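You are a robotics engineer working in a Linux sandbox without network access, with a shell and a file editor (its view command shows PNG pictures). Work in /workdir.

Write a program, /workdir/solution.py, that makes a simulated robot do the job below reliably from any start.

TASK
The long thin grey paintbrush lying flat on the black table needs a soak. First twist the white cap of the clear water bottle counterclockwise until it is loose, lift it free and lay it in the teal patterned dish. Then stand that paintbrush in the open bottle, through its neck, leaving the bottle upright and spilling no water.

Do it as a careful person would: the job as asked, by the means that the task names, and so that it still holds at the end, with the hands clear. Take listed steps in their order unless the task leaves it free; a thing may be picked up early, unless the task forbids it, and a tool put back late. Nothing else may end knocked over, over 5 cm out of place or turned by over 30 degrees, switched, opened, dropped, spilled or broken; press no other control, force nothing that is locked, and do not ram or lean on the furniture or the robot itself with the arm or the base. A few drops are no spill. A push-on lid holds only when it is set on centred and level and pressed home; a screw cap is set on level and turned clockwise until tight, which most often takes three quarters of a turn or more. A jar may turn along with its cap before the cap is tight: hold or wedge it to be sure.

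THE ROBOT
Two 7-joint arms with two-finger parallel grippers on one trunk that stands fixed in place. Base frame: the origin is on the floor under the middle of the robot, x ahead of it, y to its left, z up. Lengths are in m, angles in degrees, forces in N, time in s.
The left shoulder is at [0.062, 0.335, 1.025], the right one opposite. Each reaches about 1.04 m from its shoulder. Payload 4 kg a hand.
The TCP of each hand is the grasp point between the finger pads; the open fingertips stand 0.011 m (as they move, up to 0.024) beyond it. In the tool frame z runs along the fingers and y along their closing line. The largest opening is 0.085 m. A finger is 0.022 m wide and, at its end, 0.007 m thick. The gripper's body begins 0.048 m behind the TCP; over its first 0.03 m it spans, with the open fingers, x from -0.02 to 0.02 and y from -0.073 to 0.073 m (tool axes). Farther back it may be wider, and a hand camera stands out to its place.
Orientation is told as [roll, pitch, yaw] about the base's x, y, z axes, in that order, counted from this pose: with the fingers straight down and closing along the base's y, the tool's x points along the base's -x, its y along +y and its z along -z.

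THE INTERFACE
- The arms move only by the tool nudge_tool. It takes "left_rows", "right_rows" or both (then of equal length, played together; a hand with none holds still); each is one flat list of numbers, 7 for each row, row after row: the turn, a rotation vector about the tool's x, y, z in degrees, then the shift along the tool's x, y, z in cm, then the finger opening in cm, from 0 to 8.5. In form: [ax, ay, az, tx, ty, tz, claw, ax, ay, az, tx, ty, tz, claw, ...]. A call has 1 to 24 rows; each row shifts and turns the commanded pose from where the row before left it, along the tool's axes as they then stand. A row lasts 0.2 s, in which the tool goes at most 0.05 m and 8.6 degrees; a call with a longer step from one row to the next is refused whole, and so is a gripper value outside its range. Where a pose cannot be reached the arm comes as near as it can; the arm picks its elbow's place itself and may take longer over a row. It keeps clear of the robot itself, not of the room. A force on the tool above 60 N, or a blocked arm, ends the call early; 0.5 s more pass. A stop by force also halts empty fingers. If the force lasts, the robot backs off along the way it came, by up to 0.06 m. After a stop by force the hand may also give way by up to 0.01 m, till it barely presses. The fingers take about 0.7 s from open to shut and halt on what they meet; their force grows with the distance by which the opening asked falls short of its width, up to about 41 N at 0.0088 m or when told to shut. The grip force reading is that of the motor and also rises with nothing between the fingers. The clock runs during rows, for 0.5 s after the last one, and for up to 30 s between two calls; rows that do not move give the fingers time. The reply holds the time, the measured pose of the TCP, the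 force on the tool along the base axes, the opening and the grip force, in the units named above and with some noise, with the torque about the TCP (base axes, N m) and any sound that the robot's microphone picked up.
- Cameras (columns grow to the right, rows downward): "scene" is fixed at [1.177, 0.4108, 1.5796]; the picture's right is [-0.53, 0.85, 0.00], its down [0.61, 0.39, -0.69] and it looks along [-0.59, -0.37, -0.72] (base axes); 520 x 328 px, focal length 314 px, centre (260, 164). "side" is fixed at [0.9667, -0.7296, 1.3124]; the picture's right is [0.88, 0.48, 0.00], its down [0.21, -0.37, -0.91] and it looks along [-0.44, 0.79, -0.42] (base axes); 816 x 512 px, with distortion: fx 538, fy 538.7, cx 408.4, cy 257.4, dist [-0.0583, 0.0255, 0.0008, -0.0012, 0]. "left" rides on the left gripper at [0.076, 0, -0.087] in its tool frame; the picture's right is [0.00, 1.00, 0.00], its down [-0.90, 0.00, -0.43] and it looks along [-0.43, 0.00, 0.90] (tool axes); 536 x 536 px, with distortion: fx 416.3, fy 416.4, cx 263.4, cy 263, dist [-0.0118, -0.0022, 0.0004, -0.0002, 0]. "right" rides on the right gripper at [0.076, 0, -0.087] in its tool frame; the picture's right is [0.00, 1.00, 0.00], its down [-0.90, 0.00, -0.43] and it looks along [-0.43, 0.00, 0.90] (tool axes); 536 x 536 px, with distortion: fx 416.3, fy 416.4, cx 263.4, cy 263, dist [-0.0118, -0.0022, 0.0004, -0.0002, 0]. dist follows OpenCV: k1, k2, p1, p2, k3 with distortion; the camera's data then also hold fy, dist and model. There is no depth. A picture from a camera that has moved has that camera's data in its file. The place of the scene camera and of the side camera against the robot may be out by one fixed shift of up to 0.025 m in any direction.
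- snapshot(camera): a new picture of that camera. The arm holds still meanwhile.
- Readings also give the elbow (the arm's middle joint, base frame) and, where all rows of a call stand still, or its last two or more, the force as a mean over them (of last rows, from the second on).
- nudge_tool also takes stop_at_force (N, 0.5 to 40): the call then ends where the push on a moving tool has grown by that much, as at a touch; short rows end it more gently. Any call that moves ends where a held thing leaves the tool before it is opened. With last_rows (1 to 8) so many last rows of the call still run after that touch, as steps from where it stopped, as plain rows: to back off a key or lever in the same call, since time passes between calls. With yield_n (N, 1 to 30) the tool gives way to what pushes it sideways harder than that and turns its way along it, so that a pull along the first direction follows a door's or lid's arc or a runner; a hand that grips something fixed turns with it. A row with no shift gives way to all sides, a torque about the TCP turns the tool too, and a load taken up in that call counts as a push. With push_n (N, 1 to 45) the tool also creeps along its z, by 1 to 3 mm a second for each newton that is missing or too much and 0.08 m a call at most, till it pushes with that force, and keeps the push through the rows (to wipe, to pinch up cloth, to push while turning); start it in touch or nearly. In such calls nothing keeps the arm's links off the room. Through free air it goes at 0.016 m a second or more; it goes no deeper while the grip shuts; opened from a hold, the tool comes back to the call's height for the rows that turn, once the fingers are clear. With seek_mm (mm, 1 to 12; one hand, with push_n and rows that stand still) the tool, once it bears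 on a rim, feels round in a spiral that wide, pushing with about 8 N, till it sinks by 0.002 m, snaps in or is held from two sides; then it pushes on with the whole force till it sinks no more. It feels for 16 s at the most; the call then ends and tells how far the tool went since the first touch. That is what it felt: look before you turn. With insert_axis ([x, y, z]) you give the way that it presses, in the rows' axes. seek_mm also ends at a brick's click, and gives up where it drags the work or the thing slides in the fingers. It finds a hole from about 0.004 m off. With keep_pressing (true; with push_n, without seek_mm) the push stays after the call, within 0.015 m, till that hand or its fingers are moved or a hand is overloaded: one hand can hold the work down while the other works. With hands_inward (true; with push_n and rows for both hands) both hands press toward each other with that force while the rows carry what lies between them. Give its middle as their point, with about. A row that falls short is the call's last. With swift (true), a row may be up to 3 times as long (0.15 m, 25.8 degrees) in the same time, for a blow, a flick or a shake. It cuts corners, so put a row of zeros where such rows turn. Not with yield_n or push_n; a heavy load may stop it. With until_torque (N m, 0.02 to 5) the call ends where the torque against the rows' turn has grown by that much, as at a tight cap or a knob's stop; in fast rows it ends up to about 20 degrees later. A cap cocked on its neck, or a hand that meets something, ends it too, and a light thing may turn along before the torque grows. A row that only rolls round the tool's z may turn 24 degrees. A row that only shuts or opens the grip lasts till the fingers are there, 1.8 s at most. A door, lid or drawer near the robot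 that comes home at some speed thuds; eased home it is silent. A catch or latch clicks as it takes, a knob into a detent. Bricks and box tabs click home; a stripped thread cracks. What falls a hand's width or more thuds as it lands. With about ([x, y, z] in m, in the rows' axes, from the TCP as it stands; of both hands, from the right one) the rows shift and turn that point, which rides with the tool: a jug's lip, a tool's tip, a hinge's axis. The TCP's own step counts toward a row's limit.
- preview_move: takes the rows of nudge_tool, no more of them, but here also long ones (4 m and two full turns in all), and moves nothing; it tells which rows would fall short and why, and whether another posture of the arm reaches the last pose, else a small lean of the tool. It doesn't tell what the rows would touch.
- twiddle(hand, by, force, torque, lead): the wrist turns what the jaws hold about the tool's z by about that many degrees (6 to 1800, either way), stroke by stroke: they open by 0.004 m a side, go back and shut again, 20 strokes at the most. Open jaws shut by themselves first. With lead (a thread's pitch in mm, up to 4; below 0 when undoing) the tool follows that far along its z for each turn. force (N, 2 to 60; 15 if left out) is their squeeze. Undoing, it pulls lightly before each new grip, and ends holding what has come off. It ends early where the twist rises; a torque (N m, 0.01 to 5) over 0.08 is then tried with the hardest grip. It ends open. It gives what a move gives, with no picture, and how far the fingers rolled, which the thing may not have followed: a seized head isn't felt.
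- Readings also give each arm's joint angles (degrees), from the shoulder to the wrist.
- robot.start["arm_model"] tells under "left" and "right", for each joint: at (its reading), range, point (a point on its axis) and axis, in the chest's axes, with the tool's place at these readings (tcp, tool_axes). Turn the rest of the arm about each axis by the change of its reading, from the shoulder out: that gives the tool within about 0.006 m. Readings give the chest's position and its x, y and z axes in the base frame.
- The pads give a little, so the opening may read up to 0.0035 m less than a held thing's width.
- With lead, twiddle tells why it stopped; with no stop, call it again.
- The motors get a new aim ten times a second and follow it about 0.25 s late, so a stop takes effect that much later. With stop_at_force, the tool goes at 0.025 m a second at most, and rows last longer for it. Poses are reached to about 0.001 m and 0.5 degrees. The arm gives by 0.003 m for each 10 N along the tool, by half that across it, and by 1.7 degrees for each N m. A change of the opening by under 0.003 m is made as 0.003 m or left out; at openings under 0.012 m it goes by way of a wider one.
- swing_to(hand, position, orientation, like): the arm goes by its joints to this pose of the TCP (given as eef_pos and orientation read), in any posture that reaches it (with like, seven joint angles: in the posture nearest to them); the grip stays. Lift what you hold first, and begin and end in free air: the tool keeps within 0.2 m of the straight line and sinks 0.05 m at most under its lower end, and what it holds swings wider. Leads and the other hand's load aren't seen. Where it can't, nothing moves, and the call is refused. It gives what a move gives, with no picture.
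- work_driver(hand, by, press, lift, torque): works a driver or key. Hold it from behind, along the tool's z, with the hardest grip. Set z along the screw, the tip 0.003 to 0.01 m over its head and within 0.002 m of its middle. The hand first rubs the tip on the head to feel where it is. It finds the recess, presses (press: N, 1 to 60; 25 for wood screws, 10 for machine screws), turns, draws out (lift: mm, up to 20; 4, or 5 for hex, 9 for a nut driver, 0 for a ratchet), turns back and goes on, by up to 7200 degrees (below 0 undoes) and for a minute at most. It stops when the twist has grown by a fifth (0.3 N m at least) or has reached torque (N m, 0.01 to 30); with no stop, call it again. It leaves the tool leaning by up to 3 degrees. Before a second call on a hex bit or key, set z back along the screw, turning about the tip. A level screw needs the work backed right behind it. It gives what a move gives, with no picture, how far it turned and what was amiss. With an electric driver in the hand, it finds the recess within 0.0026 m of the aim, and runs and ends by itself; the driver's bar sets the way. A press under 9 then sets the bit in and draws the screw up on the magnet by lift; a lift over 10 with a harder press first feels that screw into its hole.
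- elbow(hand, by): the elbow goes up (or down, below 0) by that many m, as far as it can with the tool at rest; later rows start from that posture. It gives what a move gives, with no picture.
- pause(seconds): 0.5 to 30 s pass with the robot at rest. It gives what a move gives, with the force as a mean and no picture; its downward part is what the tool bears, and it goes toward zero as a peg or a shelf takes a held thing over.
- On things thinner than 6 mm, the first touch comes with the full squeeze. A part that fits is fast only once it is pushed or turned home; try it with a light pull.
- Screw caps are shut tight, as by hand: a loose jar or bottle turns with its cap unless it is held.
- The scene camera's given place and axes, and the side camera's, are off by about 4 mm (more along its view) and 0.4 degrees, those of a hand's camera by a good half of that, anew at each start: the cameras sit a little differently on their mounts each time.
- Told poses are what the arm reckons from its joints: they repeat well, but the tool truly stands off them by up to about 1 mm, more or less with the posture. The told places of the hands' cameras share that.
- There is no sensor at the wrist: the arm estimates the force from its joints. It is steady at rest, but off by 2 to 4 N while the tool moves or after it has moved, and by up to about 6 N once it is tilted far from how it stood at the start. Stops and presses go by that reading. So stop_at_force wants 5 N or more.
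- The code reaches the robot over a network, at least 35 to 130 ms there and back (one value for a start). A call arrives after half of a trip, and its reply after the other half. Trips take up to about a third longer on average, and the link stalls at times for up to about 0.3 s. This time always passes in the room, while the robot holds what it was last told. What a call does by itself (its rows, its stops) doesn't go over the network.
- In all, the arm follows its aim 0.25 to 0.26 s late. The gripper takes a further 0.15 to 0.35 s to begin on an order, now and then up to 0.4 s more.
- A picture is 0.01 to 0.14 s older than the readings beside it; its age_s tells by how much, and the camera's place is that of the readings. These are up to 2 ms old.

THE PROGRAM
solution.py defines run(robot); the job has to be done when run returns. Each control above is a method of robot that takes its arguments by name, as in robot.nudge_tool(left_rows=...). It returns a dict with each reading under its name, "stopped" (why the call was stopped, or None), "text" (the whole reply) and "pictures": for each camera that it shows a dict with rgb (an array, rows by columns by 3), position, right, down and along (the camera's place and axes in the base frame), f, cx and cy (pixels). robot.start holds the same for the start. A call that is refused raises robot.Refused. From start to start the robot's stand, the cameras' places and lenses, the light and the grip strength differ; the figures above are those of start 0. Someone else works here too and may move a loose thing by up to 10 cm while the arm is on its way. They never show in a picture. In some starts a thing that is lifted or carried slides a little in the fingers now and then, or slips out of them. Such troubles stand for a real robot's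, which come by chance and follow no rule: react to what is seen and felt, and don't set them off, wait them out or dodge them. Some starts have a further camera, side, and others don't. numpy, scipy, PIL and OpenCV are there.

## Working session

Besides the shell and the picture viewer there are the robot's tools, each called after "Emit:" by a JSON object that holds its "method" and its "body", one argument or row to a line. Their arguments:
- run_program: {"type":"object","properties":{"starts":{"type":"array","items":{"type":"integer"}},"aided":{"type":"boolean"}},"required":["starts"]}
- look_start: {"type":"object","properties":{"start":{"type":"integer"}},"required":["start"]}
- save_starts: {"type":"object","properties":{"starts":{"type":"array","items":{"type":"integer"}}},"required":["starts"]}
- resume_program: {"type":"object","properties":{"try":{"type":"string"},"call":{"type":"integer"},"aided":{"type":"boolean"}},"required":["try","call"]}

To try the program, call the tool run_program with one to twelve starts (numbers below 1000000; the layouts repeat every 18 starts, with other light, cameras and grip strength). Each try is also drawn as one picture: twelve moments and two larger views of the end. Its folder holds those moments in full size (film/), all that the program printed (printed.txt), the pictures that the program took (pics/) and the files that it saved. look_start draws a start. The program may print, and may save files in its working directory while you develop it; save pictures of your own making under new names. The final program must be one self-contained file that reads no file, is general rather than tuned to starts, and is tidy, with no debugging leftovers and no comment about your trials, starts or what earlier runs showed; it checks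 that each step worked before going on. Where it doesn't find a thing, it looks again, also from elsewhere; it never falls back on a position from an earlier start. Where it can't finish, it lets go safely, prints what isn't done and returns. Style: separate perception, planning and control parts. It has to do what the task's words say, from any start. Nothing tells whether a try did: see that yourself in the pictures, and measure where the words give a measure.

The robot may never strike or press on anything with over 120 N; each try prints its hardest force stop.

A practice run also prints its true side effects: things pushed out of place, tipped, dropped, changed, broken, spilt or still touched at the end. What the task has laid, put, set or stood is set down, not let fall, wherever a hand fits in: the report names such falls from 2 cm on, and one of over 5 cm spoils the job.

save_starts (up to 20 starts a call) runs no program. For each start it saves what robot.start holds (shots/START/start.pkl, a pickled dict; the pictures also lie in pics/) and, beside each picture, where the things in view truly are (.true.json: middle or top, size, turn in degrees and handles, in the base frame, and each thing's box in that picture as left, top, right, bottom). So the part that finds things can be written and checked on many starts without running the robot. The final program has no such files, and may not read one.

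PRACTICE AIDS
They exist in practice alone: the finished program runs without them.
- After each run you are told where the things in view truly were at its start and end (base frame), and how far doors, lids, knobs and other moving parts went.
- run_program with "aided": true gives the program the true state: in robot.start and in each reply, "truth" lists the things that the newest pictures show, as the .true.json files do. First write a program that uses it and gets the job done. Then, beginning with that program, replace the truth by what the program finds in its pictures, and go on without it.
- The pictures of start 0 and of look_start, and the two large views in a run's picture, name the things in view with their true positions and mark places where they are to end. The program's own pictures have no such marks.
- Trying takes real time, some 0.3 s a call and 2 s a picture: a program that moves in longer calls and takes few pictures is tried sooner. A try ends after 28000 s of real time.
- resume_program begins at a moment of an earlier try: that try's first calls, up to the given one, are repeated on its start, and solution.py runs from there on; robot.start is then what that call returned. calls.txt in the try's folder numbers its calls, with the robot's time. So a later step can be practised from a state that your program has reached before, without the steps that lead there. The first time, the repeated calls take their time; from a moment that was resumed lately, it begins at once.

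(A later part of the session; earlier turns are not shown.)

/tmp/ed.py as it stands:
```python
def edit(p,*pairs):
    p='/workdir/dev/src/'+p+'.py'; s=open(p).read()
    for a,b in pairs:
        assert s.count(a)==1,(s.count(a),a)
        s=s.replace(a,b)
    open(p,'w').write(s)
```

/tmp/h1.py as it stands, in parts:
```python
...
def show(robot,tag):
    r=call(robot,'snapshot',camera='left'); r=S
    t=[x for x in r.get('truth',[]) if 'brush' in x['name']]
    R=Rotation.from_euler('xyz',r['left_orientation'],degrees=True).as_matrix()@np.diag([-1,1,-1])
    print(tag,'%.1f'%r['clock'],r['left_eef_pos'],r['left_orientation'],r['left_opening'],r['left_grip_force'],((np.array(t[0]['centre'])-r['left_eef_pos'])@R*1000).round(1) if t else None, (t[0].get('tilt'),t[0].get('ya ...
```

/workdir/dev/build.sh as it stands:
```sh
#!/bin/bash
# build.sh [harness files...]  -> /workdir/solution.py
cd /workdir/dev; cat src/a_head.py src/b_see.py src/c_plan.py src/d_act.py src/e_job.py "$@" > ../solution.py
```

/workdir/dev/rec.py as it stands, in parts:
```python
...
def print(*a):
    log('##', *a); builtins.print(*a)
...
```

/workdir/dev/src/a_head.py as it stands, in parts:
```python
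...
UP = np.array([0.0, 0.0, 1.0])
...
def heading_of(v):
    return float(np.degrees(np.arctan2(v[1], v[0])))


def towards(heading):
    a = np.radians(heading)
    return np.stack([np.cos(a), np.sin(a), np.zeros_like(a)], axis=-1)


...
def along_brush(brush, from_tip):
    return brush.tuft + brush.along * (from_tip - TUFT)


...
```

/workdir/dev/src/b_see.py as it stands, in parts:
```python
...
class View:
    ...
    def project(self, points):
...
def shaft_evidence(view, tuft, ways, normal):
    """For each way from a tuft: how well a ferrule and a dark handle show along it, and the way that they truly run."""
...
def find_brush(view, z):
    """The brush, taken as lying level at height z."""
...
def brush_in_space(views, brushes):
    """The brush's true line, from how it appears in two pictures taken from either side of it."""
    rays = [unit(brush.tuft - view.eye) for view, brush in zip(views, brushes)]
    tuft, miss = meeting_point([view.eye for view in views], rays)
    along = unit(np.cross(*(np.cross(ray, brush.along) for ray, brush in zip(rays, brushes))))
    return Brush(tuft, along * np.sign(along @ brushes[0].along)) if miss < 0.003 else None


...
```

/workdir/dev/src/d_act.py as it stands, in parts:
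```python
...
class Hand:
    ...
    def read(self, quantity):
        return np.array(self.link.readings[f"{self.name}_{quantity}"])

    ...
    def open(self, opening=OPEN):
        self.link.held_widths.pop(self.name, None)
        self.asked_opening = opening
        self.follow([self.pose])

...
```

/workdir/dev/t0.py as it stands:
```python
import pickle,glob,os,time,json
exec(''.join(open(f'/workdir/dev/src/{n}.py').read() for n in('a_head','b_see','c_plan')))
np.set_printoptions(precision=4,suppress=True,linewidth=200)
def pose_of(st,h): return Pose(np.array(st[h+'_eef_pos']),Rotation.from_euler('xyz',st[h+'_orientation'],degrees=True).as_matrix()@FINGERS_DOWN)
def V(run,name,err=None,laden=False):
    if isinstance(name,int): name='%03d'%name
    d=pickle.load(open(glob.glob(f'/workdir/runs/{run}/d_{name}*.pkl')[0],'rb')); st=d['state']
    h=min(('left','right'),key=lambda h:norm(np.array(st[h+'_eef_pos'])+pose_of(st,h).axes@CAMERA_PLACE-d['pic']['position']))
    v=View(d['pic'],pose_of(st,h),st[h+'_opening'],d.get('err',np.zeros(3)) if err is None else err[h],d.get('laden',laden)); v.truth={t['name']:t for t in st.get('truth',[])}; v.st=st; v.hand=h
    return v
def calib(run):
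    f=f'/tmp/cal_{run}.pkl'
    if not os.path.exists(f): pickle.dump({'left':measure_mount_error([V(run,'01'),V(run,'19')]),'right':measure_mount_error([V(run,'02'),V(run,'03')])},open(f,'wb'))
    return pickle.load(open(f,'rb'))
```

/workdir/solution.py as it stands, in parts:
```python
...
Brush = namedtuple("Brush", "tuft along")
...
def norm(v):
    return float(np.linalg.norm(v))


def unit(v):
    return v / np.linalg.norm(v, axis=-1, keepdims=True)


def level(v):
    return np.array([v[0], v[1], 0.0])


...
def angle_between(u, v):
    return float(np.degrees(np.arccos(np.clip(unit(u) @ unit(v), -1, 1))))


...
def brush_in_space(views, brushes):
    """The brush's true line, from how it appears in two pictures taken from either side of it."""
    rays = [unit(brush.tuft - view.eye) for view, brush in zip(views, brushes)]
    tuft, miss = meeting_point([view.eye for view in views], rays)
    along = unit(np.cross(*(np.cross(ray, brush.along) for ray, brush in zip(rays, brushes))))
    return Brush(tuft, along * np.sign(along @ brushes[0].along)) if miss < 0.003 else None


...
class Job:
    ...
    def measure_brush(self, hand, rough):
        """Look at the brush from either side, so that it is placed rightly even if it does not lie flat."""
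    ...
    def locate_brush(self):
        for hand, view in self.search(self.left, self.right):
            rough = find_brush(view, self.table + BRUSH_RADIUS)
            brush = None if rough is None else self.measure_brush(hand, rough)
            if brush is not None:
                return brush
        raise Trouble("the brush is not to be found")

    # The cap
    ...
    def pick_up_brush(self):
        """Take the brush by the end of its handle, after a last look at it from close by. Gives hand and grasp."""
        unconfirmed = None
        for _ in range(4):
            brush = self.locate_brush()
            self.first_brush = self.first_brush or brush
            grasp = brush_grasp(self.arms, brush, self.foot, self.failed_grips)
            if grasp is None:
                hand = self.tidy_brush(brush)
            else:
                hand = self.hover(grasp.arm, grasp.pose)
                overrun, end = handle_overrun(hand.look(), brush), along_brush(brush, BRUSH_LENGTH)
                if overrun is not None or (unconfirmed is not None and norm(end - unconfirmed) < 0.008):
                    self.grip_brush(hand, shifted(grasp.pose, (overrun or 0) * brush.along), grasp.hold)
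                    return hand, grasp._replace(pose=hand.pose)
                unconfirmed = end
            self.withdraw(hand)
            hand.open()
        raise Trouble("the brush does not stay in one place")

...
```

View /tmp/show.png

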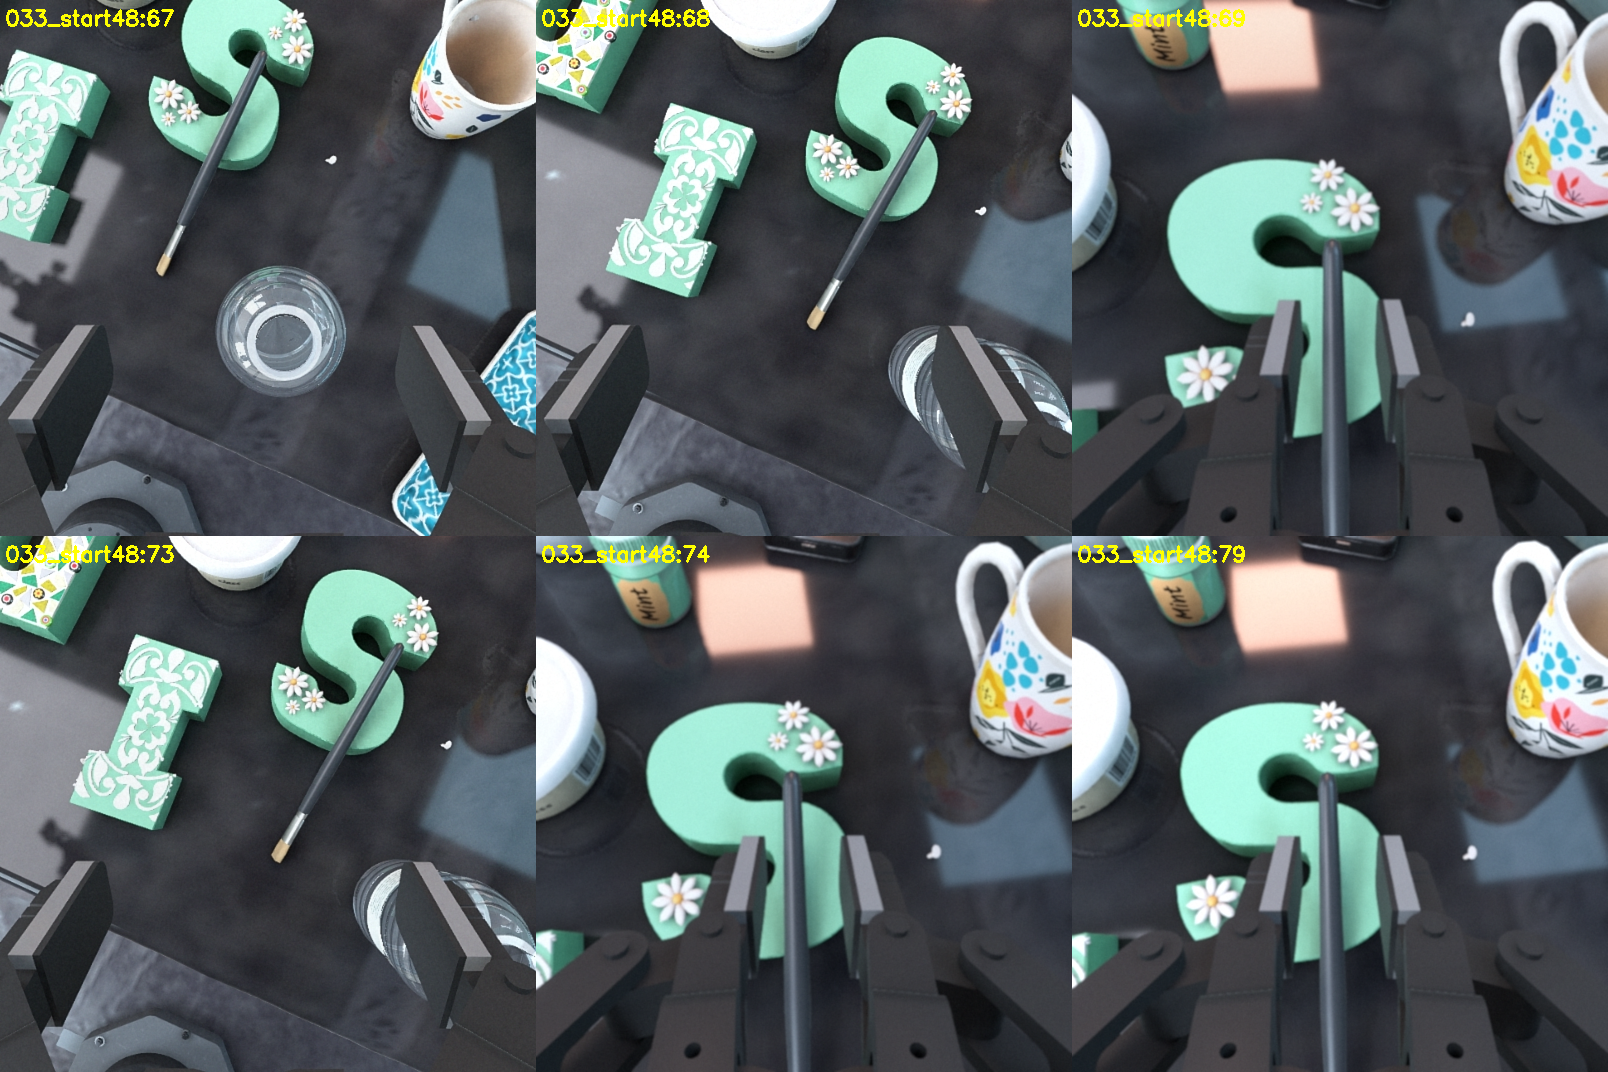

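```bash
cd /workdir/dev; cat > /tmp/p1.py <<'EOF'
exec(open('/workdir/dev/t0.py').read())
R='033_start48'
for n in (67,68,73):
    v=V(R,n); b=find_brush(v,0.7458)
    hs=heading_of(b.along)+np.arange(-4,4.1,0.5)
    sc,w=shaft_evidence(v,b.tuft,towards(hs),UP)
    print(n,b); print(np.c_[hs,sc,[heading_of(x) for x in w]].T.round(2))
ims=[]
for a,b,c in ((67,68,69),(72,73,74)):
    vs=[V(R,a),V(R,b)]; line=brush_in_space(vs,[find_brush(v,0.7458) for v in vs]); print(line)
    for n in (b,c):
        v=V(R,n); im=cv2.resize(np.ascontiguousarray(v.rgb[...,::-1].astype(np.uint8)),None,fx=2,fy=2)
        for s in np.arange(0,0.2001,0.01):
            p=v.project(along_brush(line,s))*2+0.5; cv2.circle(im,tuple(int(x) for x in p),2,(0,0,255),-1)
        ims.append(im[0:800,300:900])
cv2.imwrite('/tmp/show.png',np.hstack(ims))
EOF
python3 /tmp/p1.py
```

```text
67 Brush(tuft=array([0.767 , 0.0139, 0.7458]), along=array([ 0.9993, -0.0361,  0.    ]))
[[-6.07 -5.57 -5.07 -4.57 -4.07 -3.57 -3.07 -2.57 -2.07 -1.57 -1.07 -0.57 -0.07  0.43  0.93  1.43  1.93]
 [ 0.34  0.39  0.42  0.43  0.47  0.56  0.75  0.83  0.83  0.83  0.78  0.77  0.76  0.69  0.67  0.52  0.51]
 [-5.45 -5.02 -4.49 -3.97 -3.36 -2.83 -2.47 -2.21 -1.99 -2.03 -1.14 -1.12 -0.04  0.54  0.78  1.44  1.76]]
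68 Brush(tuft=array([0.7671, 0.0132, 0.7458]), along=array([ 0.9932, -0.1166,  0.    ]))
[[-10.7  -10.2   -9.7   -9.2   -8.7   -8.2   -7.7   -7.2   -6.7   -6.2   -5.7   -5.2   -4.7   -4.2   -3.7   -3.2   -2.7 ]
 [  0.45   0.53   0.57   0.59   0.68   0.83   0.85   0.86   0.85   0.83   0.82   0.81   0.71   0.6    0.58   0.5    0.48]
 [-10.01  -9.48  -8.96  -8.73  -8.3   -7.89  -7.72  -6.99  -6.67  -6.59  -6.25  -5.23  -4.95  -4.44  -3.92  -4.06  -3.83]]
73 Brush(tuft=array([0.7671, 0.0134, 0.7458]), along=array([ 0.9906, -0.1367,  0.    ]))
[[-11.86 -11.36 -10.86 -10.36  -9.86  -9.36  -8.86  -8.36  -7.86  -7.36  -6.86  -6.36  -5.86  -5.36  -4.86  -4.36  -3.86]
 [  0.32   0.36   0.43   0.49   0.57   0.6    0.65   0.79   0.86   0.85   0.84   0.83   0.82   0.82   0.73   0.58   0.57]
 [-11.16 -10.61  -9.93  -9.69  -9.03  -8.9   -8.5   -7.99  -7.88  -7.34  -6.74  -6.64  -6.45  -5.3   -5.06  -4.36  -3.9 ]]
Brush(tuft=array([0.7672, 0.0134, 0.7479]), along=array([ 0.9627, -0.0949,  0.2534]))
Brush(tuft=array([0.7671, 0.0135, 0.7479]), along=array([ 0.9447, -0.1064,  0.3101]))
```

View /tmp/show.png

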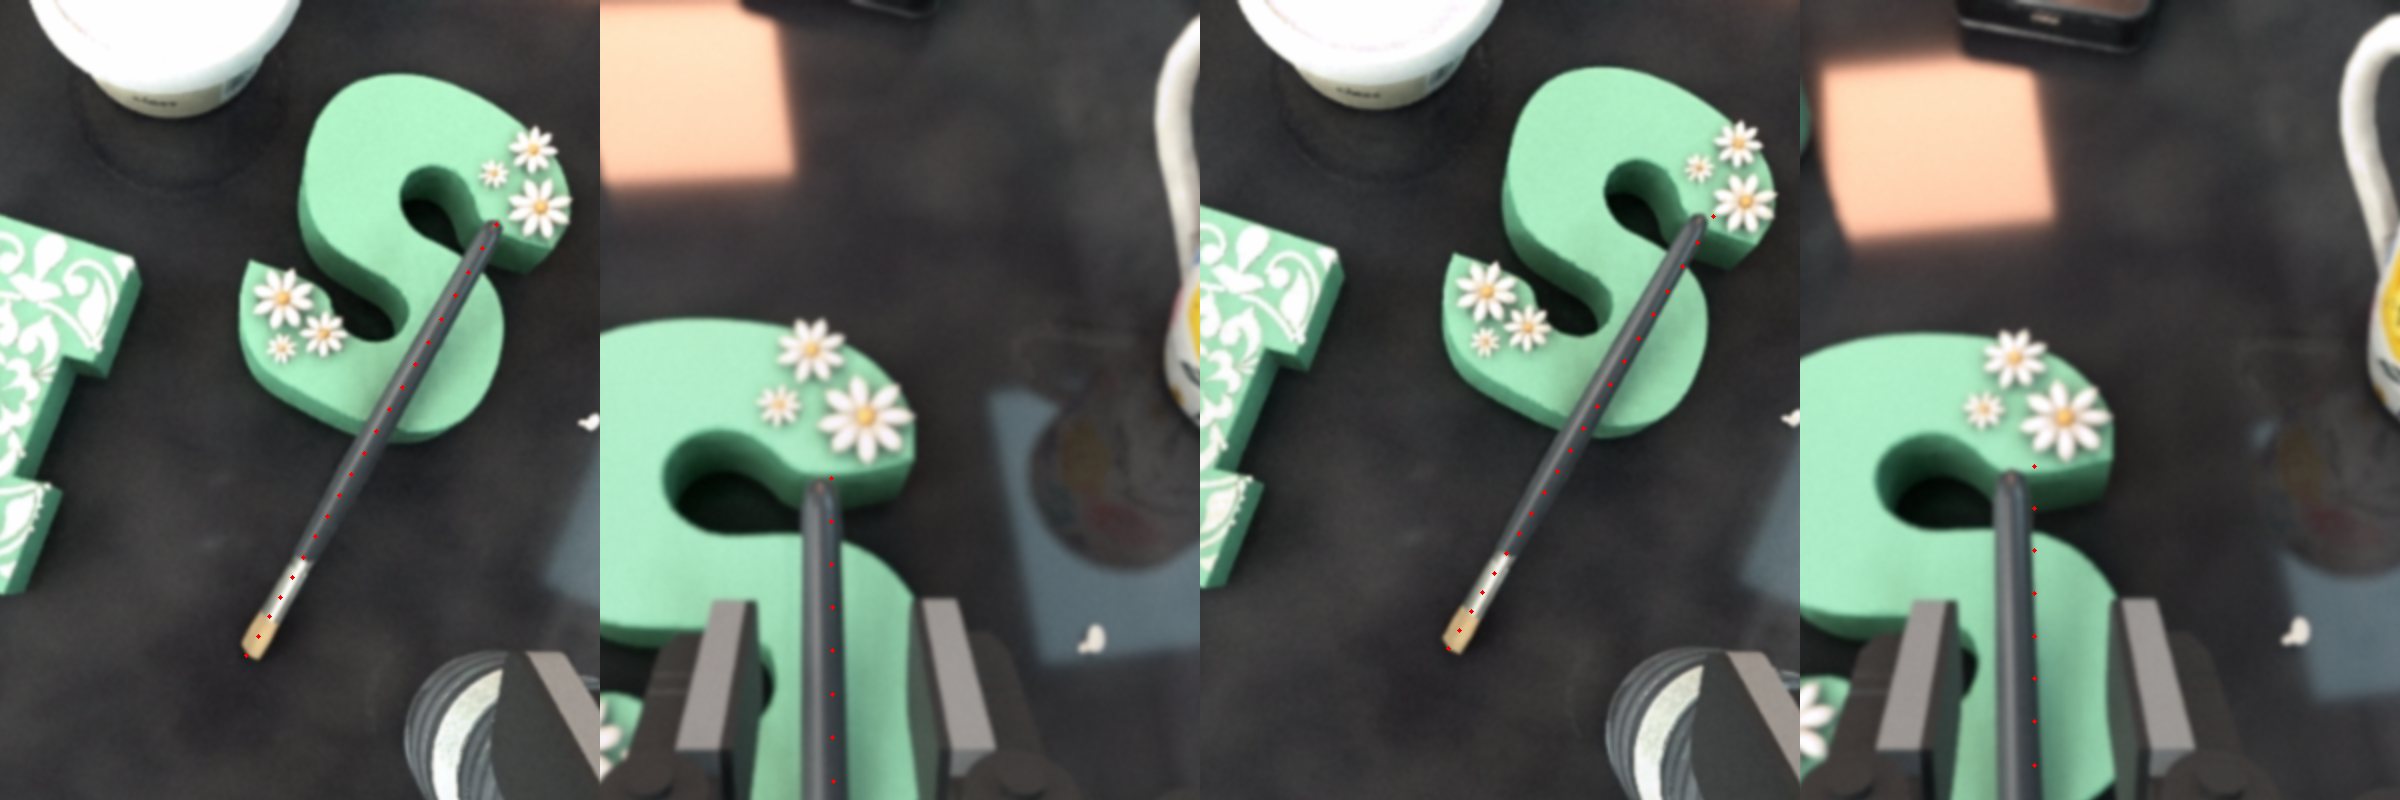

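```bash
cd /workdir/dev; cat > /tmp/e.py <<'EOF'
exec(open('/tmp/ed.py').read())
edit('b_see',
 ('''    along = unit(np.cross(*(np.cross(ray, brush.along) for ray, brush in zip(rays, brushes))))
    return Brush(tuft, along * np.sign(along @ brushes[0].along)) if miss < 0.003 else None
''','''    along = np.cross(*(unit(np.cross(ray, brush.along)) for ray, brush in zip(rays, brushes)))
    sure = miss < 0.003 and norm(along) > np.sin(np.radians(6))
    return Brush(tuft, unit(along) * np.sign(along @ brushes[0].along)) if sure else None
'''))
edit('e_job',
 ('''            brush = None if rough is None else self.measure_brush(hand, rough)
            if brush is not None:
''','''            brush = None if rough is None else self.measure_brush(hand, rough)
            if brush is not None and angle_between(level(brush.along), rough.along) > 30:
                brush = self.measure_brush(hand, Brush(brush.tuft, unit(level(brush.along))))
            if brush is not None:
'''),
 ('''                if overrun is not None or (unconfirmed is not None and norm(end - unconfirmed) < 0.008):''',
  '''                if overrun is not None or (unconfirmed is not None and norm(end - unconfirmed) < 0.02):'''),
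 ('''"""Take the brush by the end of its handle, after a last look at it from close by. Gives hand and grasp."""''',
  '''"""Take the brush by the end of its handle, once a close look or a second measurement confirms its place.
        Gives hand and grasp."""'''))
EOF
python3 /tmp/e.py; ./build.sh; awk 'length>120' ../solution.py
cat > /tmp/p2.py <<'EOF'
exec(open('/workdir/dev/t0.py').read())
R='033_start48'
for a,b in ((31,32),(37,38),(44,45),(67,68),(72,73)):
    vs=[V(R,a),V(R,b)]; print(brush_in_space(vs,[find_brush(v,0.7458) for v in vs]))
EOF
python3 /tmp/p2.py; ./build.sh rec.py
```

```text
Brush(tuft=array([0.7995, 0.0147, 0.7494]), along=array([ 0.4638, -0.886 ,  0.0013]))
None
Brush(tuft=array([0.7674, 0.0144, 0.7484]), along=array([ 0.9661, -0.0937,  0.2406]))
Brush(tuft=array([0.7672, 0.0134, 0.7479]), along=array([ 0.9627, -0.0949,  0.2534]))
Brush(tuft=array([0.7671, 0.0135, 0.7479]), along=array([ 0.9447, -0.1064,  0.3101]))
```

Emit:
{"method": "run_program", "body": {
  "starts": [2001,2002,2003,2004,2005,2006,2007,2008,2009,2010,2011,2012]
}}

```text
start 2001: the program ran to its end; ended at 230 s after 113 calls; force stops 0; side effects: none; picture: runs/034_start2001/film.png
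truly, at the start (base frame, m): water bottle middle [0.77, -0.09, 0.832], turned -90.0 degrees; grey paintbrush middle [0.74, 0.37, 0.746], turned 0.0 degrees; bottle cap middle [0.77, -0.092, 0.934], turned -90.0 degrees
truly, at the end (base frame, m): water bottle middle [0.77, -0.091, 0.832], turned -90.0 degrees; grey paintbrush middle [0.771, -0.092, 0.844], turned 115.0 degrees; bottle cap middle [0.754, -0.319, 0.764], turned -110.0 degrees; patterned dish middle [0.752, -0.314, 0.75], turned 166.0 degrees
Done: the cap lies in the dish and the brush stands in the bottle.

start 2002: the program ran to its end; ended at 327 s after 176 calls; force stops 0; side effects: none; picture: runs/034_start2002/film.png
truly, at the start (base frame, m): water bottle middle [0.77, -0.14, 0.832], turned -90.0 degrees; grey paintbrush middle [0.74, 0.32, 0.746], turned 0.0 degrees
truly, at the end (base frame, m): water bottle middle [0.77, -0.14, 0.832], turned -90.0 degrees; grey paintbrush middle [0.769, -0.142, 0.844], turned 75.0 degrees; bottle cap middle [0.754, -0.366, 0.764], turned -114.0 degrees; patterned dish middle [0.752, -0.364, 0.75], turned 166.0 degrees
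Trouble: what the left hand held has slipped out.
Trouble: what the left hand held has slipped out.
Done: the cap lies in the dish and the brush stands in the bottle.

start 2003: the program ran to its end; ended at 511 s after 270 calls; force stops 0; side effects: none; picture: runs/034_start2003/film.png
truly, at the start (base frame, m): water bottle middle [0.72, -0.14, 0.832], turned -90.0 degrees; grey paintbrush middle [0.69, 0.32, 0.746], turned 0.0 degrees; bottle cap middle [0.72, -0.142, 0.934], turned -90.0 degrees
truly, at the end (base frame, m): water bottle middle [0.722, -0.14, 0.832], turned -90.0 degrees; grey paintbrush middle [0.722, -0.137, 0.844], turned -115.0 degrees; bottle cap middle [0.7, -0.364, 0.764], turned -112.0 degrees; patterned dish middle [0.702, -0.364, 0.75], turned 166.0 degrees
Trouble: what the left hand held has slipped out.
Trouble: what the left hand held has slipped out.
Trouble: what the left hand held has slipped out.
Trouble: what the left hand held has slipped out.
Done: the cap lies in the dish and the brush stands in the bottle.

start 2004: the program ran to its end; ended at 260 s after 136 calls; force stops 0; side effects: none; picture: runs/034_start2004/film.png
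truly, at the start (base frame, m): water bottle middle [0.77, -0.09, 0.832], turned -90.0 degrees; grey paintbrush middle [0.74, 0.37, 0.746], turned 0.0 degrees
truly, at the end (base frame, m): water bottle middle [0.771, -0.091, 0.832], turned -89.0 degrees; grey paintbrush middle [0.768, -0.09, 0.844], turned -59.0 degrees; bottle cap middle [0.754, -0.314, 0.764], turned -108.0 degrees; patterned dish middle [0.752, -0.314, 0.75], turned 166.0 degrees
Done: the cap lies in the dish and the brush stands in the bottle.

start 2005: the program ran to its end; ended at 698 s after 362 calls; force stops 0; side effects: none; picture: runs/034_start2005/film.png
truly, at the start (base frame, m): water bottle middle [0.77, -0.14, 0.832], turned -90.0 degrees; grey paintbrush middle [0.74, 0.32, 0.746], turned 0.0 degrees
truly, at the end (base frame, m): water bottle middle [0.77, -0.142, 0.832], turned -91.0 degrees; grey paintbrush middle [0.772, -0.138, 0.844], turned -141.0 degrees; bottle cap middle [0.754, -0.369, 0.764], turned -116.0 degrees; patterned dish middle [0.752, -0.364, 0.75], turned 166.0 degrees
Trouble: what the left hand held has slipped out.
Trouble: the left hand was stopped on its way.
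Trouble: what the left hand held has slipped out.
Trouble: what the left hand held has slipped out.
Trouble: the left hand cannot bring the brush to the bottle.
Trouble: what the left hand held has slipped out.
Trouble: what the right hand held has slipped out.
Done: the cap lies in the dish and the brush stands in the bottle.

start 2006: the program ran to its end; ended at 280 s after 149 calls; force stops 0; side effects: none; picture: runs/034_start2006/film.png
truly, at the start (base frame, m): water bottle middle [0.72, -0.14, 0.832], turned -90.0 degrees; grey paintbrush middle [0.69, 0.32, 0.746], turned 0.0 degrees; bottle cap middle [0.72, -0.142, 0.934], turned -90.0 degrees
truly, at the end (base frame, m): water bottle middle [0.721, -0.141, 0.832], turned -91.0 degrees; grey paintbrush middle [0.721, -0.143, 0.844], turned 71.0 degrees; bottle cap middle [0.703, -0.363, 0.764], turned -115.0 degrees; patterned dish middle [0.702, -0.364, 0.75], turned 166.0 degrees
Trouble: what the left hand held has slipped out.
Done: the cap lies in the dish and the brush stands in the bottle.

start 2007: the program ran to its end; ended at 227 s after 113 calls; force stops 0; side effects: none; picture: runs/034_start2007/film.png
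truly, at the start (base frame, m): water bottle middle [0.77, -0.09, 0.832], turned -90.0 degrees; grey paintbrush middle [0.74, 0.37, 0.746], turned 0.0 degrees
truly, at the end (base frame, m): water bottle middle [0.771, -0.091, 0.832], turned -89.0 degrees; grey paintbrush middle [0.773, -0.092, 0.844], turned 125.0 degrees; bottle cap middle [0.752, -0.32, 0.764], turned -113.0 degrees; patterned dish middle [0.753, -0.314, 0.75], turned 166.0 degrees
Done: the cap lies in the dish and the brush stands in the bottle.

start 2008: the program ran to its end; ended at 251 s after 125 calls; force stops 0; side effects: none; picture: runs/034_start2008/film.png
truly, at the start (base frame, m): water bottle middle [0.77, -0.14, 0.832], turned -90.0 degrees; grey paintbrush middle [0.74, 0.32, 0.746], turned 0.0 degrees; bottle cap middle [0.77, -0.142, 0.934], turned -90.0 degrees
truly, at the end (base frame, m): water bottle middle [0.77, -0.141, 0.832], turned -90.0 degrees; grey paintbrush middle [0.769, -0.144, 0.844], turned 123.0 degrees; bottle cap middle [0.757, -0.364, 0.764], turned -108.0 degrees; patterned dish middle [0.752, -0.364, 0.75], turned 166.0 degrees
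Done: the cap lies in the dish and the brush stands in the bottle.

start 2009: the program ran to its end; ended at 206 s after 110 calls; force stops 0; side effects: none; picture: runs/034_start2009/film.png
truly, at the start (base frame, m): water bottle middle [0.72, -0.14, 0.832], turned -90.0 degrees; grey paintbrush middle [0.69, 0.32, 0.746], turned 0.0 degrees; bottle cap middle [0.72, -0.142, 0.934], turned -90.0 degrees
truly, at the end (base frame, m): water bottle middle [0.722, -0.141, 0.832], turned -91.0 degrees; grey paintbrush middle [0.723, -0.141, 0.844], turned 61.0 degrees; bottle cap middle [0.702, -0.364, 0.764], turned -113.0 degrees; patterned dish middle [0.702, -0.364, 0.75], turned 166.0 degrees
Done: the cap lies in the dish and the brush stands in the bottle.

start 2010: the program ran to its end; ended at 241 s after 124 calls; force stops 0; side effects: none; picture: runs/034_start2010/film.png
truly, at the start (base frame, m): water bottle middle [0.77, -0.09, 0.832], turned -90.0 degrees; grey paintbrush middle [0.74, 0.37, 0.746], turned 0.0 degrees
truly, at the end (base frame, m): water bottle middle [0.77, -0.092, 0.832], turned -89.0 degrees; grey paintbrush middle [0.772, -0.093, 0.844], turned 114.0 degrees; bottle cap middle [0.751, -0.319, 0.764], turned -110.0 degrees; patterned dish middle [0.752, -0.314, 0.75], turned 166.0 degrees
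Done: the cap lies in the dish and the brush stands in the bottle.

start 2011: the program ran to its end; ended at 220 s after 113 calls; force stops 0; side effects: none; picture: runs/034_start2011/film.png
truly, at the start (base frame, m): water bottle middle [0.77, -0.14, 0.832], turned -90.0 degrees; grey paintbrush middle [0.74, 0.32, 0.746], turned 0.0 degrees; bottle cap middle [0.77, -0.142, 0.934], turned -90.0 degrees
truly, at the end (base frame, m): water bottle middle [0.769, -0.144, 0.832], turned -92.0 degrees; grey paintbrush middle [0.767, -0.142, 0.844], turned -60.0 degrees; bottle cap middle [0.753, -0.371, 0.764], turned -117.0 degrees; patterned dish middle [0.752, -0.364, 0.75], turned 166.0 degrees
Done: the cap lies in the dish and the brush stands in the bottle.

start 2012: the program ran to its end; ended at 207 s after 110 calls; force stops 0; side effects: none; picture: runs/034_start2012/film.png
truly, at the start (base frame, m): water bottle middle [0.72, -0.14, 0.832], turned -90.0 degrees; grey paintbrush middle [0.69, 0.32, 0.746], turned 0.0 degrees; bottle cap middle [0.72, -0.142, 0.934], turned -90.0 degrees
truly, at the end (base frame, m): water bottle middle [0.72, -0.142, 0.832], turned -91.0 degrees; grey paintbrush middle [0.722, -0.143, 0.844], turned 110.0 degrees; bottle cap middle [0.7, -0.359, 0.764], turned -112.0 degrees; patterned dish middle [0.702, -0.364, 0.75], turned 166.0 degrees
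Done: the cap lies in the dish and the brush stands in the bottle.
```

```bash
cd /workdir/runs/034_start2005; grep -n -E -B3 '^## ' log.txt | cut -c1-290; echo; grep -E 'brush_in_space|brush_transfer|brush_grasp|handle_overrun' log.txt | cut -c1-250
```

```text
128-100 175 pick_up_brush>grip_brush nudge l 1 [0.6399, 0.2966, 0.7643] 0.0087 F [0.7, 0.9, 1.5] T [-0.1, 0.0, -0.13] q [ -4  54 -14  78  15  48 -13] Lz 0.7643 
129-101 180 lift_brush nudge l 24 [0.7351, 0.3043, 0.9233] 0.0087 F [1.0, -1.0, 1.0] T [0.35, 0.05, -0.22] q [-40  58 -40  78 -35  42 -33] Lz 0.9233 
130-102 182 lift_brush nudge l 24 [0.7761, 0.3074, 0.9828] 0.0 F [0.8, -1.1, -1.2] T [0.04, -0.27, -0.43] q [-43  69 -46  69 -51  52 -50] Lz 0.9828 stopped in row 9 (left hand): the held thing left the tool; the commanded pose is now the 
131:## Trouble: what the left hand held has slipped out.
--
166-126 223 pick_up_brush>grip_brush nudge l 1 [0.7812, 0.1566, 0.7683] 0.0144 F [-0.2, -1.0, 1.6] T [0.39, 0.18, -0.01] q [  12   70   -8   39   12   62 -102] Lz 0.7683 
167-127 225 pick_up_brush>grip_brush nudge l 5 [0.7826, 0.1551, 0.7684] 0.0144 F [0.4, -1.1, 2.0] T [0.23, 0.05, -0.15] q [  13   70   -8   39   12   62 -102] Lz 0.7684 stopped in row 5 (left hand): the force on the tool changed by as much as was asked; the c
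168-128 227 pick_up_brush>grip_brush nudge l 1 [0.7822, 0.1556, 0.7713] 0.0 F [0.3, -1.1, 1.8] T [0.37, -0.12, -0.11] q [  13   69   -8   40   12   62 -102] Lz 0.7713 stopped in row 1 (left hand): the held thing left the tool; the commanded pose is now the 
169:## Trouble: the left hand was stopped on its way.
--
224-166 292 pick_up_brush>grip_brush nudge l 4 [0.7903, 0.1545, 0.7661] 0.0148 F [0.3, 0.4, 2.2] T [0.11, -0.05, -0.21] q [ 15  71   0  37   4  63 -98] Lz 0.7661 stopped in row 4 (left hand): the force on the tool changed by as much as was asked; the c
225-167 293 pick_up_brush>grip_brush nudge l 1 [0.7899, 0.1549, 0.766] 0.0087 F [0.4, 1.0, 1.2] T [0.04, 0.02, -0.23] q [ 15  71   0  36   4  64 -98] Lz 0.766 
226-168 295 lift_brush nudge l 24 [0.7809, 0.1585, 0.8262] 0.0 F [1.2, 0.0, -0.2] T [0.34, 0.08, -0.05] q [ 13  63  -1  44   2  62 -98] Lz 0.8262 stopped in row 5 (left hand): the held thing left the tool; the commanded pose is now the 
227:## Trouble: what the left hand held has slipped out.
--
264-194 340 pick_up_brush>grip_brush nudge l 4 [0.7865, 0.1541, 0.7675] 0.0152 F [0.3, -0.5, 0.9] T [0.24, 0.05, -0.27] q [ 16  70   4  38  -1  62 -95] Lz 0.7675 stopped in row 4 (left hand): the force on the tool changed by as much as was asked; the c
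265-195 341 pick_up_brush>grip_brush nudge l 1 [0.7865, 0.1539, 0.7678] 0.0087 F [0.5, -0.3, 0.8] T [0.09, 0.13, -0.32] q [ 16  70   4  38  -1  62 -95] Lz 0.7678 
266-196 346 lift_brush nudge l 24 [0.7904, 0.2594, 0.9868] 0.0 F [0.2, -0.3, -1.5] T [-0.02, -0.29, -0.28] q [-43  77 -57  70 -50  45 -55] Lz 0.9868 stopped in row 24 (left hand): the held thing left the tool; the commanded pose is now the
267:## Trouble: what the left hand held has slipped out.
--
320-232 416 pick_up_brush>grip_brush nudge l 1 [0.8143, 0.0087, 0.7926] 0.0152 F [1.6, -0.5, 1.0] T [0.34, 0.17, -0.32] q [  6  83 -38  20   1  64 -93] Lz 0.7926 
321-233 416 pick_up_brush>grip_brush nudge l 1 [0.8151, 0.0081, 0.7931] 0.0152 F [1.2, -0.9, 1.1] T [0.42, 0.12, -0.22] q [  6  84 -38  18   1  65 -93] Lz 0.7931 
322-234 418 pick_up_brush>grip_brush nudge l 1 [0.815, 0.0081, 0.7931] 0.0087 F [1.3, -0.9, 1.0] T [0.4, 0.12, -0.23] q [  6  84 -38  18   1  65 -93] Lz 0.7931 
323:## Trouble: the left hand cannot bring the brush to the bottle.
--
391-283 521 pick_up_brush>grip_brush nudge l 1 [0.8259, 0.3242, 0.7662] 0.0087 F [-0.3, -0.3, 2.8] T [0.18, -0.1, -0.21] q [  18   74   56   50  -63   61 -154] Lz 0.7662 
392-284 527 lift_brush nudge l 24 [0.7899, 0.3397, 0.9851] 0.0087 F [0.4, 0.2, -0.2] T [-0.01, -0.1, -0.31] q [ -19   71   12   66 -113   97  -49] Lz 0.9851 
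393-285 532 lift_brush nudge l 24 [0.7649, -0.0326, 1.1298] 0.0 F [0.3, 0.0, -1.1] T [-0.06, -0.17, -0.47] q [  11   55   -1   82 -135   77  -29] Lz 1.1298 stopped in row 23 (left hand): the held thing left the tool; the commanded pose is now the
394:## Trouble: what the left hand held has slipped out.
--
430-310 582 pick_up_brush>grip_brush nudge r 19 [0.6732, -0.1892, 0.7647] 0.0236 F [-0.7, -0.5, 2.4] T [0.1, -0.22, -0.03] q [  36   68   57   66  -57   71 -102] Lz 1.1515 stopped in row 19 (right hand): the force on the tool changed by as much as was asked; the
431-311 584 pick_up_brush>grip_brush nudge r 1 [0.6732, -0.1891, 0.765] 0.0087 F [-0.4, -0.2, 1.8] T [0.11, -0.18, 0.0] q [  36   68   57   66  -57   71 -102] Lz 1.1515 
432-312 585 lift_brush nudge r 24 [0.6714, -0.1913, 0.8439] 0.0 F [-0.6, -0.8, -0.3] T [0.15, -0.03, -0.12] q [  36   62   59   64  -52   78 -104] Lz 1.1515 stopped in row 6 (right hand): the held thing left the tool; the commanded pose is now the
433:## Trouble: what the right hand held has slipped out.
--
500-360 694 let_go nudge r 1 [0.7346, -0.2379, 0.9875] 0.0847 F [1.0, 1.2, 1.0] T [-0.38, -0.06, 0.18] q [-36  66 -38  69 -54  63 120] Lz 1.1544 
501-361 697 let_go>rest>travel nudge r 13 [0.6117, -0.3553, 1.1564] 0.0847 F [0.0, 0.5, 0.1] T [0.04, 0.02, -0.25] q [-4 11  0 81 -2 57  5] Lz 1.1544 
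502-362 698 let_go nudge l 1 [0.6125, 0.3553, 1.1544] 0.0851 F [0.0, -0.3, 0.1] T [0.34, -0.14, -0.19] q [-35  16 -42  80  15  59  -8] Lz 1.1544 
503:## Done: the cap lies in the dish and the brush stands in the bottle.

       brush_in_space ([0.8312 0.3209 0.7488] [-0.9999  0.0064 -0.0139])
       brush_grasp (left ([0.6552 0.3221 0.7631] [[ 0.9994 -0.0064  0.0349] [-0.0064 -1.     -0.0002] [ 0.0349 -0.     -0.9994]]) ([-0.0006  0.      0.0189] [ 0.9994 -0.      0.0349] 0.1880) -58.0055 [0.7991 0.3215 0.7442])
       handle_overrun None
       brush_in_space ([0.8203 0.2909 0.7473] [-0.9996  0.0291  0.0001])
       brush_grasp (left ([0.6437 0.296  0.7631] [[ 0.999  -0.0291  0.0349] [-0.0291 -0.9996 -0.001 ] [ 0.0349  0.     -0.9994]]) ([-0.0006  0.      0.0189] [0.9994 0.     0.0349] 0.1880) -58.0055 [0.7991 0.2935 0.7442])
       handle_overrun 0.0040
       brush_in_space ([0.8089 0.3361 0.7492] [-0.122  -0.9923 -0.0212])
       brush_grasp (left ([0.7843 0.161  0.7627] [[ 0.1202  0.9769  0.1766] [ 0.9922 -0.1243  0.0127] [ 0.0344  0.1736 -0.9842]]) ([-0.0006  0.      0.0188] [0.9994 0.     0.0349] 0.1880) -57.9845 [0.7991 0.248  0.7442])
       handle_overrun 0.0070
       brush_in_space ([0.8186 0.3356 0.7499] [-0.1404 -0.9901 -0.0056])
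       brush_grasp (left ([0.7915 0.161  0.7627] [[ 0.1354  0.9749  0.1767] [ 0.9902 -0.1393  0.01  ] [ 0.0344  0.1736 -0.9842]]) ([-0.0006  0.      0.0188] [0.9994 0.     0.0349] 0.1880) -57.9966 [0.7988 0.2477 0.7442])
       handle_overrun None
       brush_in_space ([0.8186 0.3353 0.7501] [-0.1399 -0.9901 -0.007 ])
       brush_grasp (left ([0.7916 0.1608 0.7627] [[ 0.1352  0.9749  0.1767] [ 0.9902 -0.1392  0.01  ] [ 0.0344  0.1736 -0.9842]]) ([-0.0006  0.      0.0188] [ 0.9994 -0.      0.0349] 0.1880) -57.9966 [0.7988 0.2475 0.7442])
       handle_overrun 0.0070
       brush_in_space ([0.8191 0.3305 0.7496] [-0.1634 -0.9864 -0.0191])
       brush_grasp (left ([0.7874 0.1567 0.7627] [[ 0.1611  0.971   0.1769] [ 0.9863 -0.1646  0.0054] [ 0.0344  0.1736 -0.9842]]) ([-0.0006  0.      0.0188] [ 0.9994 -0.      0.0349] 0.1880) -57.9880 [0.7991 0.243  0.7442])
       handle_overrun 0.0040
       brush_in_space ([0.8167 0.187  0.7798] [ 0.0066 -0.9998 -0.0188])
       brush_grasp (left ([0.8143 0.0132 0.7964] [[ 0.1016  0.9848  0.1408] [ 0.7999  0.0032 -0.6001] [-0.5914  0.1736 -0.7875]]) ([0.0088 0.     0.0186] [ 0.788   0.     -0.6157] 0.1880) -58.0003 [0.7988 0.097  0.7781])
       handle_overrun None
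       brush_in_space ([0.8167 0.1866 0.781 ] [ 0.0035 -0.9999 -0.0108])
       brush_grasp (left ([0.8138 0.0129 0.7989] [[ 0.1041  0.9848  0.1389] [ 0.7949  0.0016 -0.6068] [-0.5978  0.1736 -0.7826]]) ([0.0088 0.     0.0186] [ 0.788   0.     -0.6157] 0.1880) -58.0003 [0.7988 0.0966 0.78  ])
       handle_overrun None
       brush_in_space ([0.8188 0.187  0.7791] [ 0.0052 -0.9996 -0.0263])
       brush_grasp None
       brush_grasp (left ([0.6552 0.3221 0.7631] [[ 0.9994 -0.0064  0.0349] [-0.0064 -1.     -0.0002] [ 0.0349 -0.     -0.9994]]) ([-0.0006  0.      0.0189] [ 0.9994 -0.      0.0349] 0.1880) -57.9867 [0.799  0.3215 0.7442])
       brush_grasp (left ([0.8302 0.3209 0.7649] [[-0.951   0.0064  0.309 ] [ 0.0061  1.     -0.002 ] [-0.309  -0.     -0.9511]]) ([0.0054 0.     0.02  ] [ 0.9511 -0.     -0.309 ] 0.1880) -57.9867 [0.799  0.3215 0.7442])
       brush_transfer (left ([0.0054 0.     0.02  ] [ 0.9511 -0.     -0.309 ] 0.1100) ([0.8157 0.0875 0.7968] [[ 0.0486  0.9848  0.1666] [ 0.959   0.0006 -0.2834] [-0.2792  0.1736 -0.9444]]) ([0.7521 0.3179 0.7645] [[-0.9507  0.0063  0.3101] [ 0.0597
       brush_in_space ([0.6558 0.3248 0.7477] [ 1.     -0.0037 -0.0004])
       brush_grasp (left ([0.8326 0.3242 0.7649] [[-0.9511  0.0036  0.309 ] [ 0.0035  1.     -0.0011] [-0.309  -0.     -0.9511]]) ([0.0054 0.     0.02  ] [ 0.9511  0.     -0.309 ] 0.1880) -57.9867 [0.799  0.3245 0.7442])
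       handle_overrun -0.0070
       brush_in_space ([ 0.7618 -0.0363  0.7485] [-0.5071 -0.8618 -0.0127])
       brush_grasp (right ([ 0.6724 -0.1891  0.7631] [[-0.5091 -0.8605  0.0178] [-0.86    0.5094  0.03  ] [-0.0349  0.     -0.9994]]) ([0.0006 0.     0.0189] [-0.9994 -0.      0.0349] 0.1880) 39.2903 [ 0.7988 -0.1133  0.7442])
       handle_overrun 0.0000
       brush_in_space ([ 0.761  -0.0432  0.7499] [-0.5303 -0.8472 -0.032 ])
       brush_grasp (right ([ 0.6673 -0.1929  0.7631] [[-0.5357 -0.8442  0.0187] [-0.8437  0.5361  0.0295] [-0.0349  0.     -0.9994]]) ([0.0006 0.     0.0189] [-0.9994  0.      0.0349] 0.1880) 39.2879 [ 0.799  -0.1186  0.7442])
       handle_overrun 0.0010
```

```bash
cd /workdir/runs/034_start2003; grep -n -E -B3 '^## ' log.txt | cut -c1-290; echo; grep -E 'brush_in_space|brush_transfer|brush_grasp|handle_overrun' log.txt | cut -c1-250
```

```text
108-87 159 pick_up_brush>grip_brush nudge l 1 [0.6011, 0.3214, 0.7639] 0.0086 F [1.5, 2.4, 5.3] T [-0.16, 0.33, 0.04] q [-10  50 -18  88  21  44 -16] Lz 0.7639 
109-88 164 lift_brush nudge l 24 [0.6902, 0.3317, 0.9284] 0.0086 F [-1.8, 1.6, 0.5] T [-0.07, 0.19, 0.29] q [-48  57 -45  83 -30  43 -32] Lz 0.9284 
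110-89 168 lift_brush nudge l 24 [0.7342, 0.2489, 1.0178] 0.0 F [0.0, 2.9, 4.0] T [0.43, 0.46, 0.2] q [-47  70 -56  83 -57  44 -49] Lz 1.0178 stopped in row 16 (left hand): the held thing left the tool; the commanded pose is now the
111:## Trouble: what the left hand held has slipped out.
--
147-114 214 pick_up_brush>grip_brush nudge l 1 [0.8296, 0.1336, 0.7973] 0.0094 F [-1.9, 3.3, 2.2] T [-0.34, 0.0, -0.03] q [   7   72  -11   31   -1   61 -129] Lz 0.7973 
148-115 219 lift_brush nudge l 24 [0.7362, 0.1644, 1.0112] 0.0094 F [-0.6, 1.3, 1.3] T [0.11, 0.31, 0.44] q [-45  96 -86  86 -28  22 -57] Lz 1.0112 
149-116 222 lift_brush nudge l 16 [0.7198, -0.03, 1.1332] 0.0 F [0.1, 3.5, 1.8] T [0.14, 0.23, 0.18] q [ -24   92 -102   90  -32   -7  -55] Lz 1.1332 stopped in row 11 (left hand): the held thing left the tool; the commanded pose is now the
150:## Trouble: what the left hand held has slipped out.
--
192-145 277 pick_up_brush>grip_brush nudge l 19 [0.6349, 0.133, 0.7636] 0.0245 F [-1.4, 3.5, 4.0] T [-0.4, 0.0, -0.02] q [ 12  57 -12  71  11  52  31] Lz 0.7636 stopped in row 19 (left hand): the force on the tool changed by as much as was asked; the 
193-146 280 pick_up_brush>grip_brush nudge l 1 [0.6337, 0.1337, 0.7638] 0.0094 F [-0.4, 2.2, 6.2] T [-0.26, -0.05, -0.02] q [ 12  56 -12  71  11  52  31] Lz 0.7638 
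194-147 282 lift_brush nudge l 24 [0.6311, 0.1387, 0.9245] 0.0 F [-0.6, 2.6, 2.2] T [-0.3, -0.06, -0.13] q [ 11  45 -14  62   9  72  33] Lz 0.9245 stopped in row 12 (left hand): the held thing left the tool; the commanded pose is now the
195:## Trouble: what the left hand held has slipped out.
--
264-195 365 pick_up_brush>grip_brush nudge l 19 [0.6121, 0.1781, 0.7636] 0.0241 F [-1.4, 2.8, 3.4] T [-0.27, -0.06, 0.07] q [  8  53 -13  80  12  47  34] Lz 0.7636 stopped in row 19 (left hand): the force on the tool changed by as much as was asked; the 
265-196 367 pick_up_brush>grip_brush nudge l 1 [0.612, 0.178, 0.7639] 0.0086 F [-1.2, 2.9, 5.2] T [-0.32, 0.03, 0.04] q [  8  53 -13  80  12  47  34] Lz 0.7639 
266-197 369 lift_brush nudge l 24 [0.61, 0.1806, 0.845] 0.0 F [-0.3, 2.3, 2.4] T [-0.29, -0.06, -0.06] q [  6  46 -14  78  11  56  35] Lz 0.845 stopped in row 6 (left hand): the held thing left the tool; the commanded pose is now the 
267:## Trouble: what the left hand held has slipped out.
--
367-268 506 let_go nudge r 1 [0.6895, -0.2396, 0.9817] 0.085 F [-0.7, -0.8, -1.3] T [0.21, -0.19, -0.21] q [-44  66 -48  79 -47  56 122] Lz 1.156 
368-269 510 let_go>rest>travel nudge r 13 [0.6125, -0.3552, 1.1553] 0.085 F [0.0, 0.8, -0.5] T [-0.07, -0.32, -0.1] q [-4 12  0 81 -2 57  4] Lz 1.1561 
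369-270 511 let_go nudge l 1 [0.6099, 0.3538, 1.1561] 0.0853 F [-0.3, 2.0, 1.3] T [-0.24, 0.1, -0.07] q [-6 11 -3 82 -1 57  3] Lz 1.1561 
370:## Done: the cap lies in the dish and the brush stands in the bottle.

       brush_in_space ([0.7799 0.3187 0.7496] [-0.9998  0.0175 -0.0113])
       brush_grasp (left ([0.6037 0.3219 0.7646] [[ 0.9992 -0.0176  0.0349] [-0.0176 -0.9998 -0.0006] [ 0.0349  0.     -0.9994]]) ([-0.0006  0.      0.0189] [0.9994 0.     0.0349] 0.1880) -59.8339 [0.7507 0.3203 0.7458])
       handle_overrun 0.0030
       brush_in_space ([0.7459 0.2781 0.7462] [ 0.4914 -0.8497  0.1912])
       brush_grasp (left ([0.8298 0.1295 0.7995] [[-0.4629  0.854   0.2375] [ 0.8246  0.5132 -0.2383] [-0.3254  0.0855 -0.9417]]) ([0.0024 0.     0.0196] [ 0.9903  0.     -0.1392] 0.1880) -59.8346 [0.7508 0.2017 0.7634])
       handle_overrun -0.0060
       brush_in_space ([ 0.727  -0.0086  0.7475] [-0.5466  0.8374  0.0036])
       brush_grasp (left ([0.6303 0.1401 0.7646] [[ 0.546  -0.8376  0.0191] [-0.8371 -0.5463 -0.0292] [ 0.0349 -0.     -0.9994]]) ([-0.0006  0.      0.0189] [ 0.9994 -0.      0.0349] 0.1880) -59.8461 [0.751  0.0663 0.7458])
       handle_overrun -0.0090
       brush_in_space ([0.7055 0.0265 0.7481] [-0.5312  0.8473 -0.0044])
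       brush_grasp (left ([0.6117 0.1767 0.7646] [[ 0.5313 -0.847   0.0186] [-0.8465 -0.5316 -0.0296] [ 0.0349  0.     -0.9994]]) ([-0.0006  0.      0.0189] [0.9994 0.     0.0349] 0.1880) -59.8324 [0.751  0.1021 0.7458])
       handle_overrun None
       brush_in_space ([0.7057 0.0264 0.7473] [-0.5312  0.8472 -0.0047])
       brush_grasp (left ([0.6116 0.1768 0.7646] [[ 0.5313 -0.847   0.0186] [-0.8464 -0.5317 -0.0296] [ 0.0349 -0.     -0.9994]]) ([-0.0006  0.      0.0189] [ 0.9994 -0.      0.0349] 0.1880) -59.8324 [0.751  0.1022 0.7458])
       handle_overrun None
       brush_in_space ([0.6986 0.0312 0.7464] [-0.5243  0.8515  0.0031])
       brush_grasp (left ([0.6055 0.1827 0.7646] [[ 0.5237 -0.8517  0.0183] [-0.8512 -0.524  -0.0297] [ 0.0349  0.     -0.9994]]) ([-0.0006  0.      0.0189] [ 0.9994 -0.      0.0349] 0.1880) -59.8452 [0.7507 0.1077 0.7458])
       handle_overrun None
       brush_in_space ([0.6984 0.0305 0.7471] [-0.5223  0.8527 -0.0041])
       brush_grasp (left ([0.6059 0.1819 0.7646] [[ 0.5224 -0.8525  0.0182] [-0.852  -0.5228 -0.0298] [ 0.0349  0.     -0.9994]]) ([-0.0006  0.      0.0189] [ 0.9994 -0.      0.0349] 0.1880) -59.8452 [0.7507 0.1068 0.7458])
       handle_overrun None
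```

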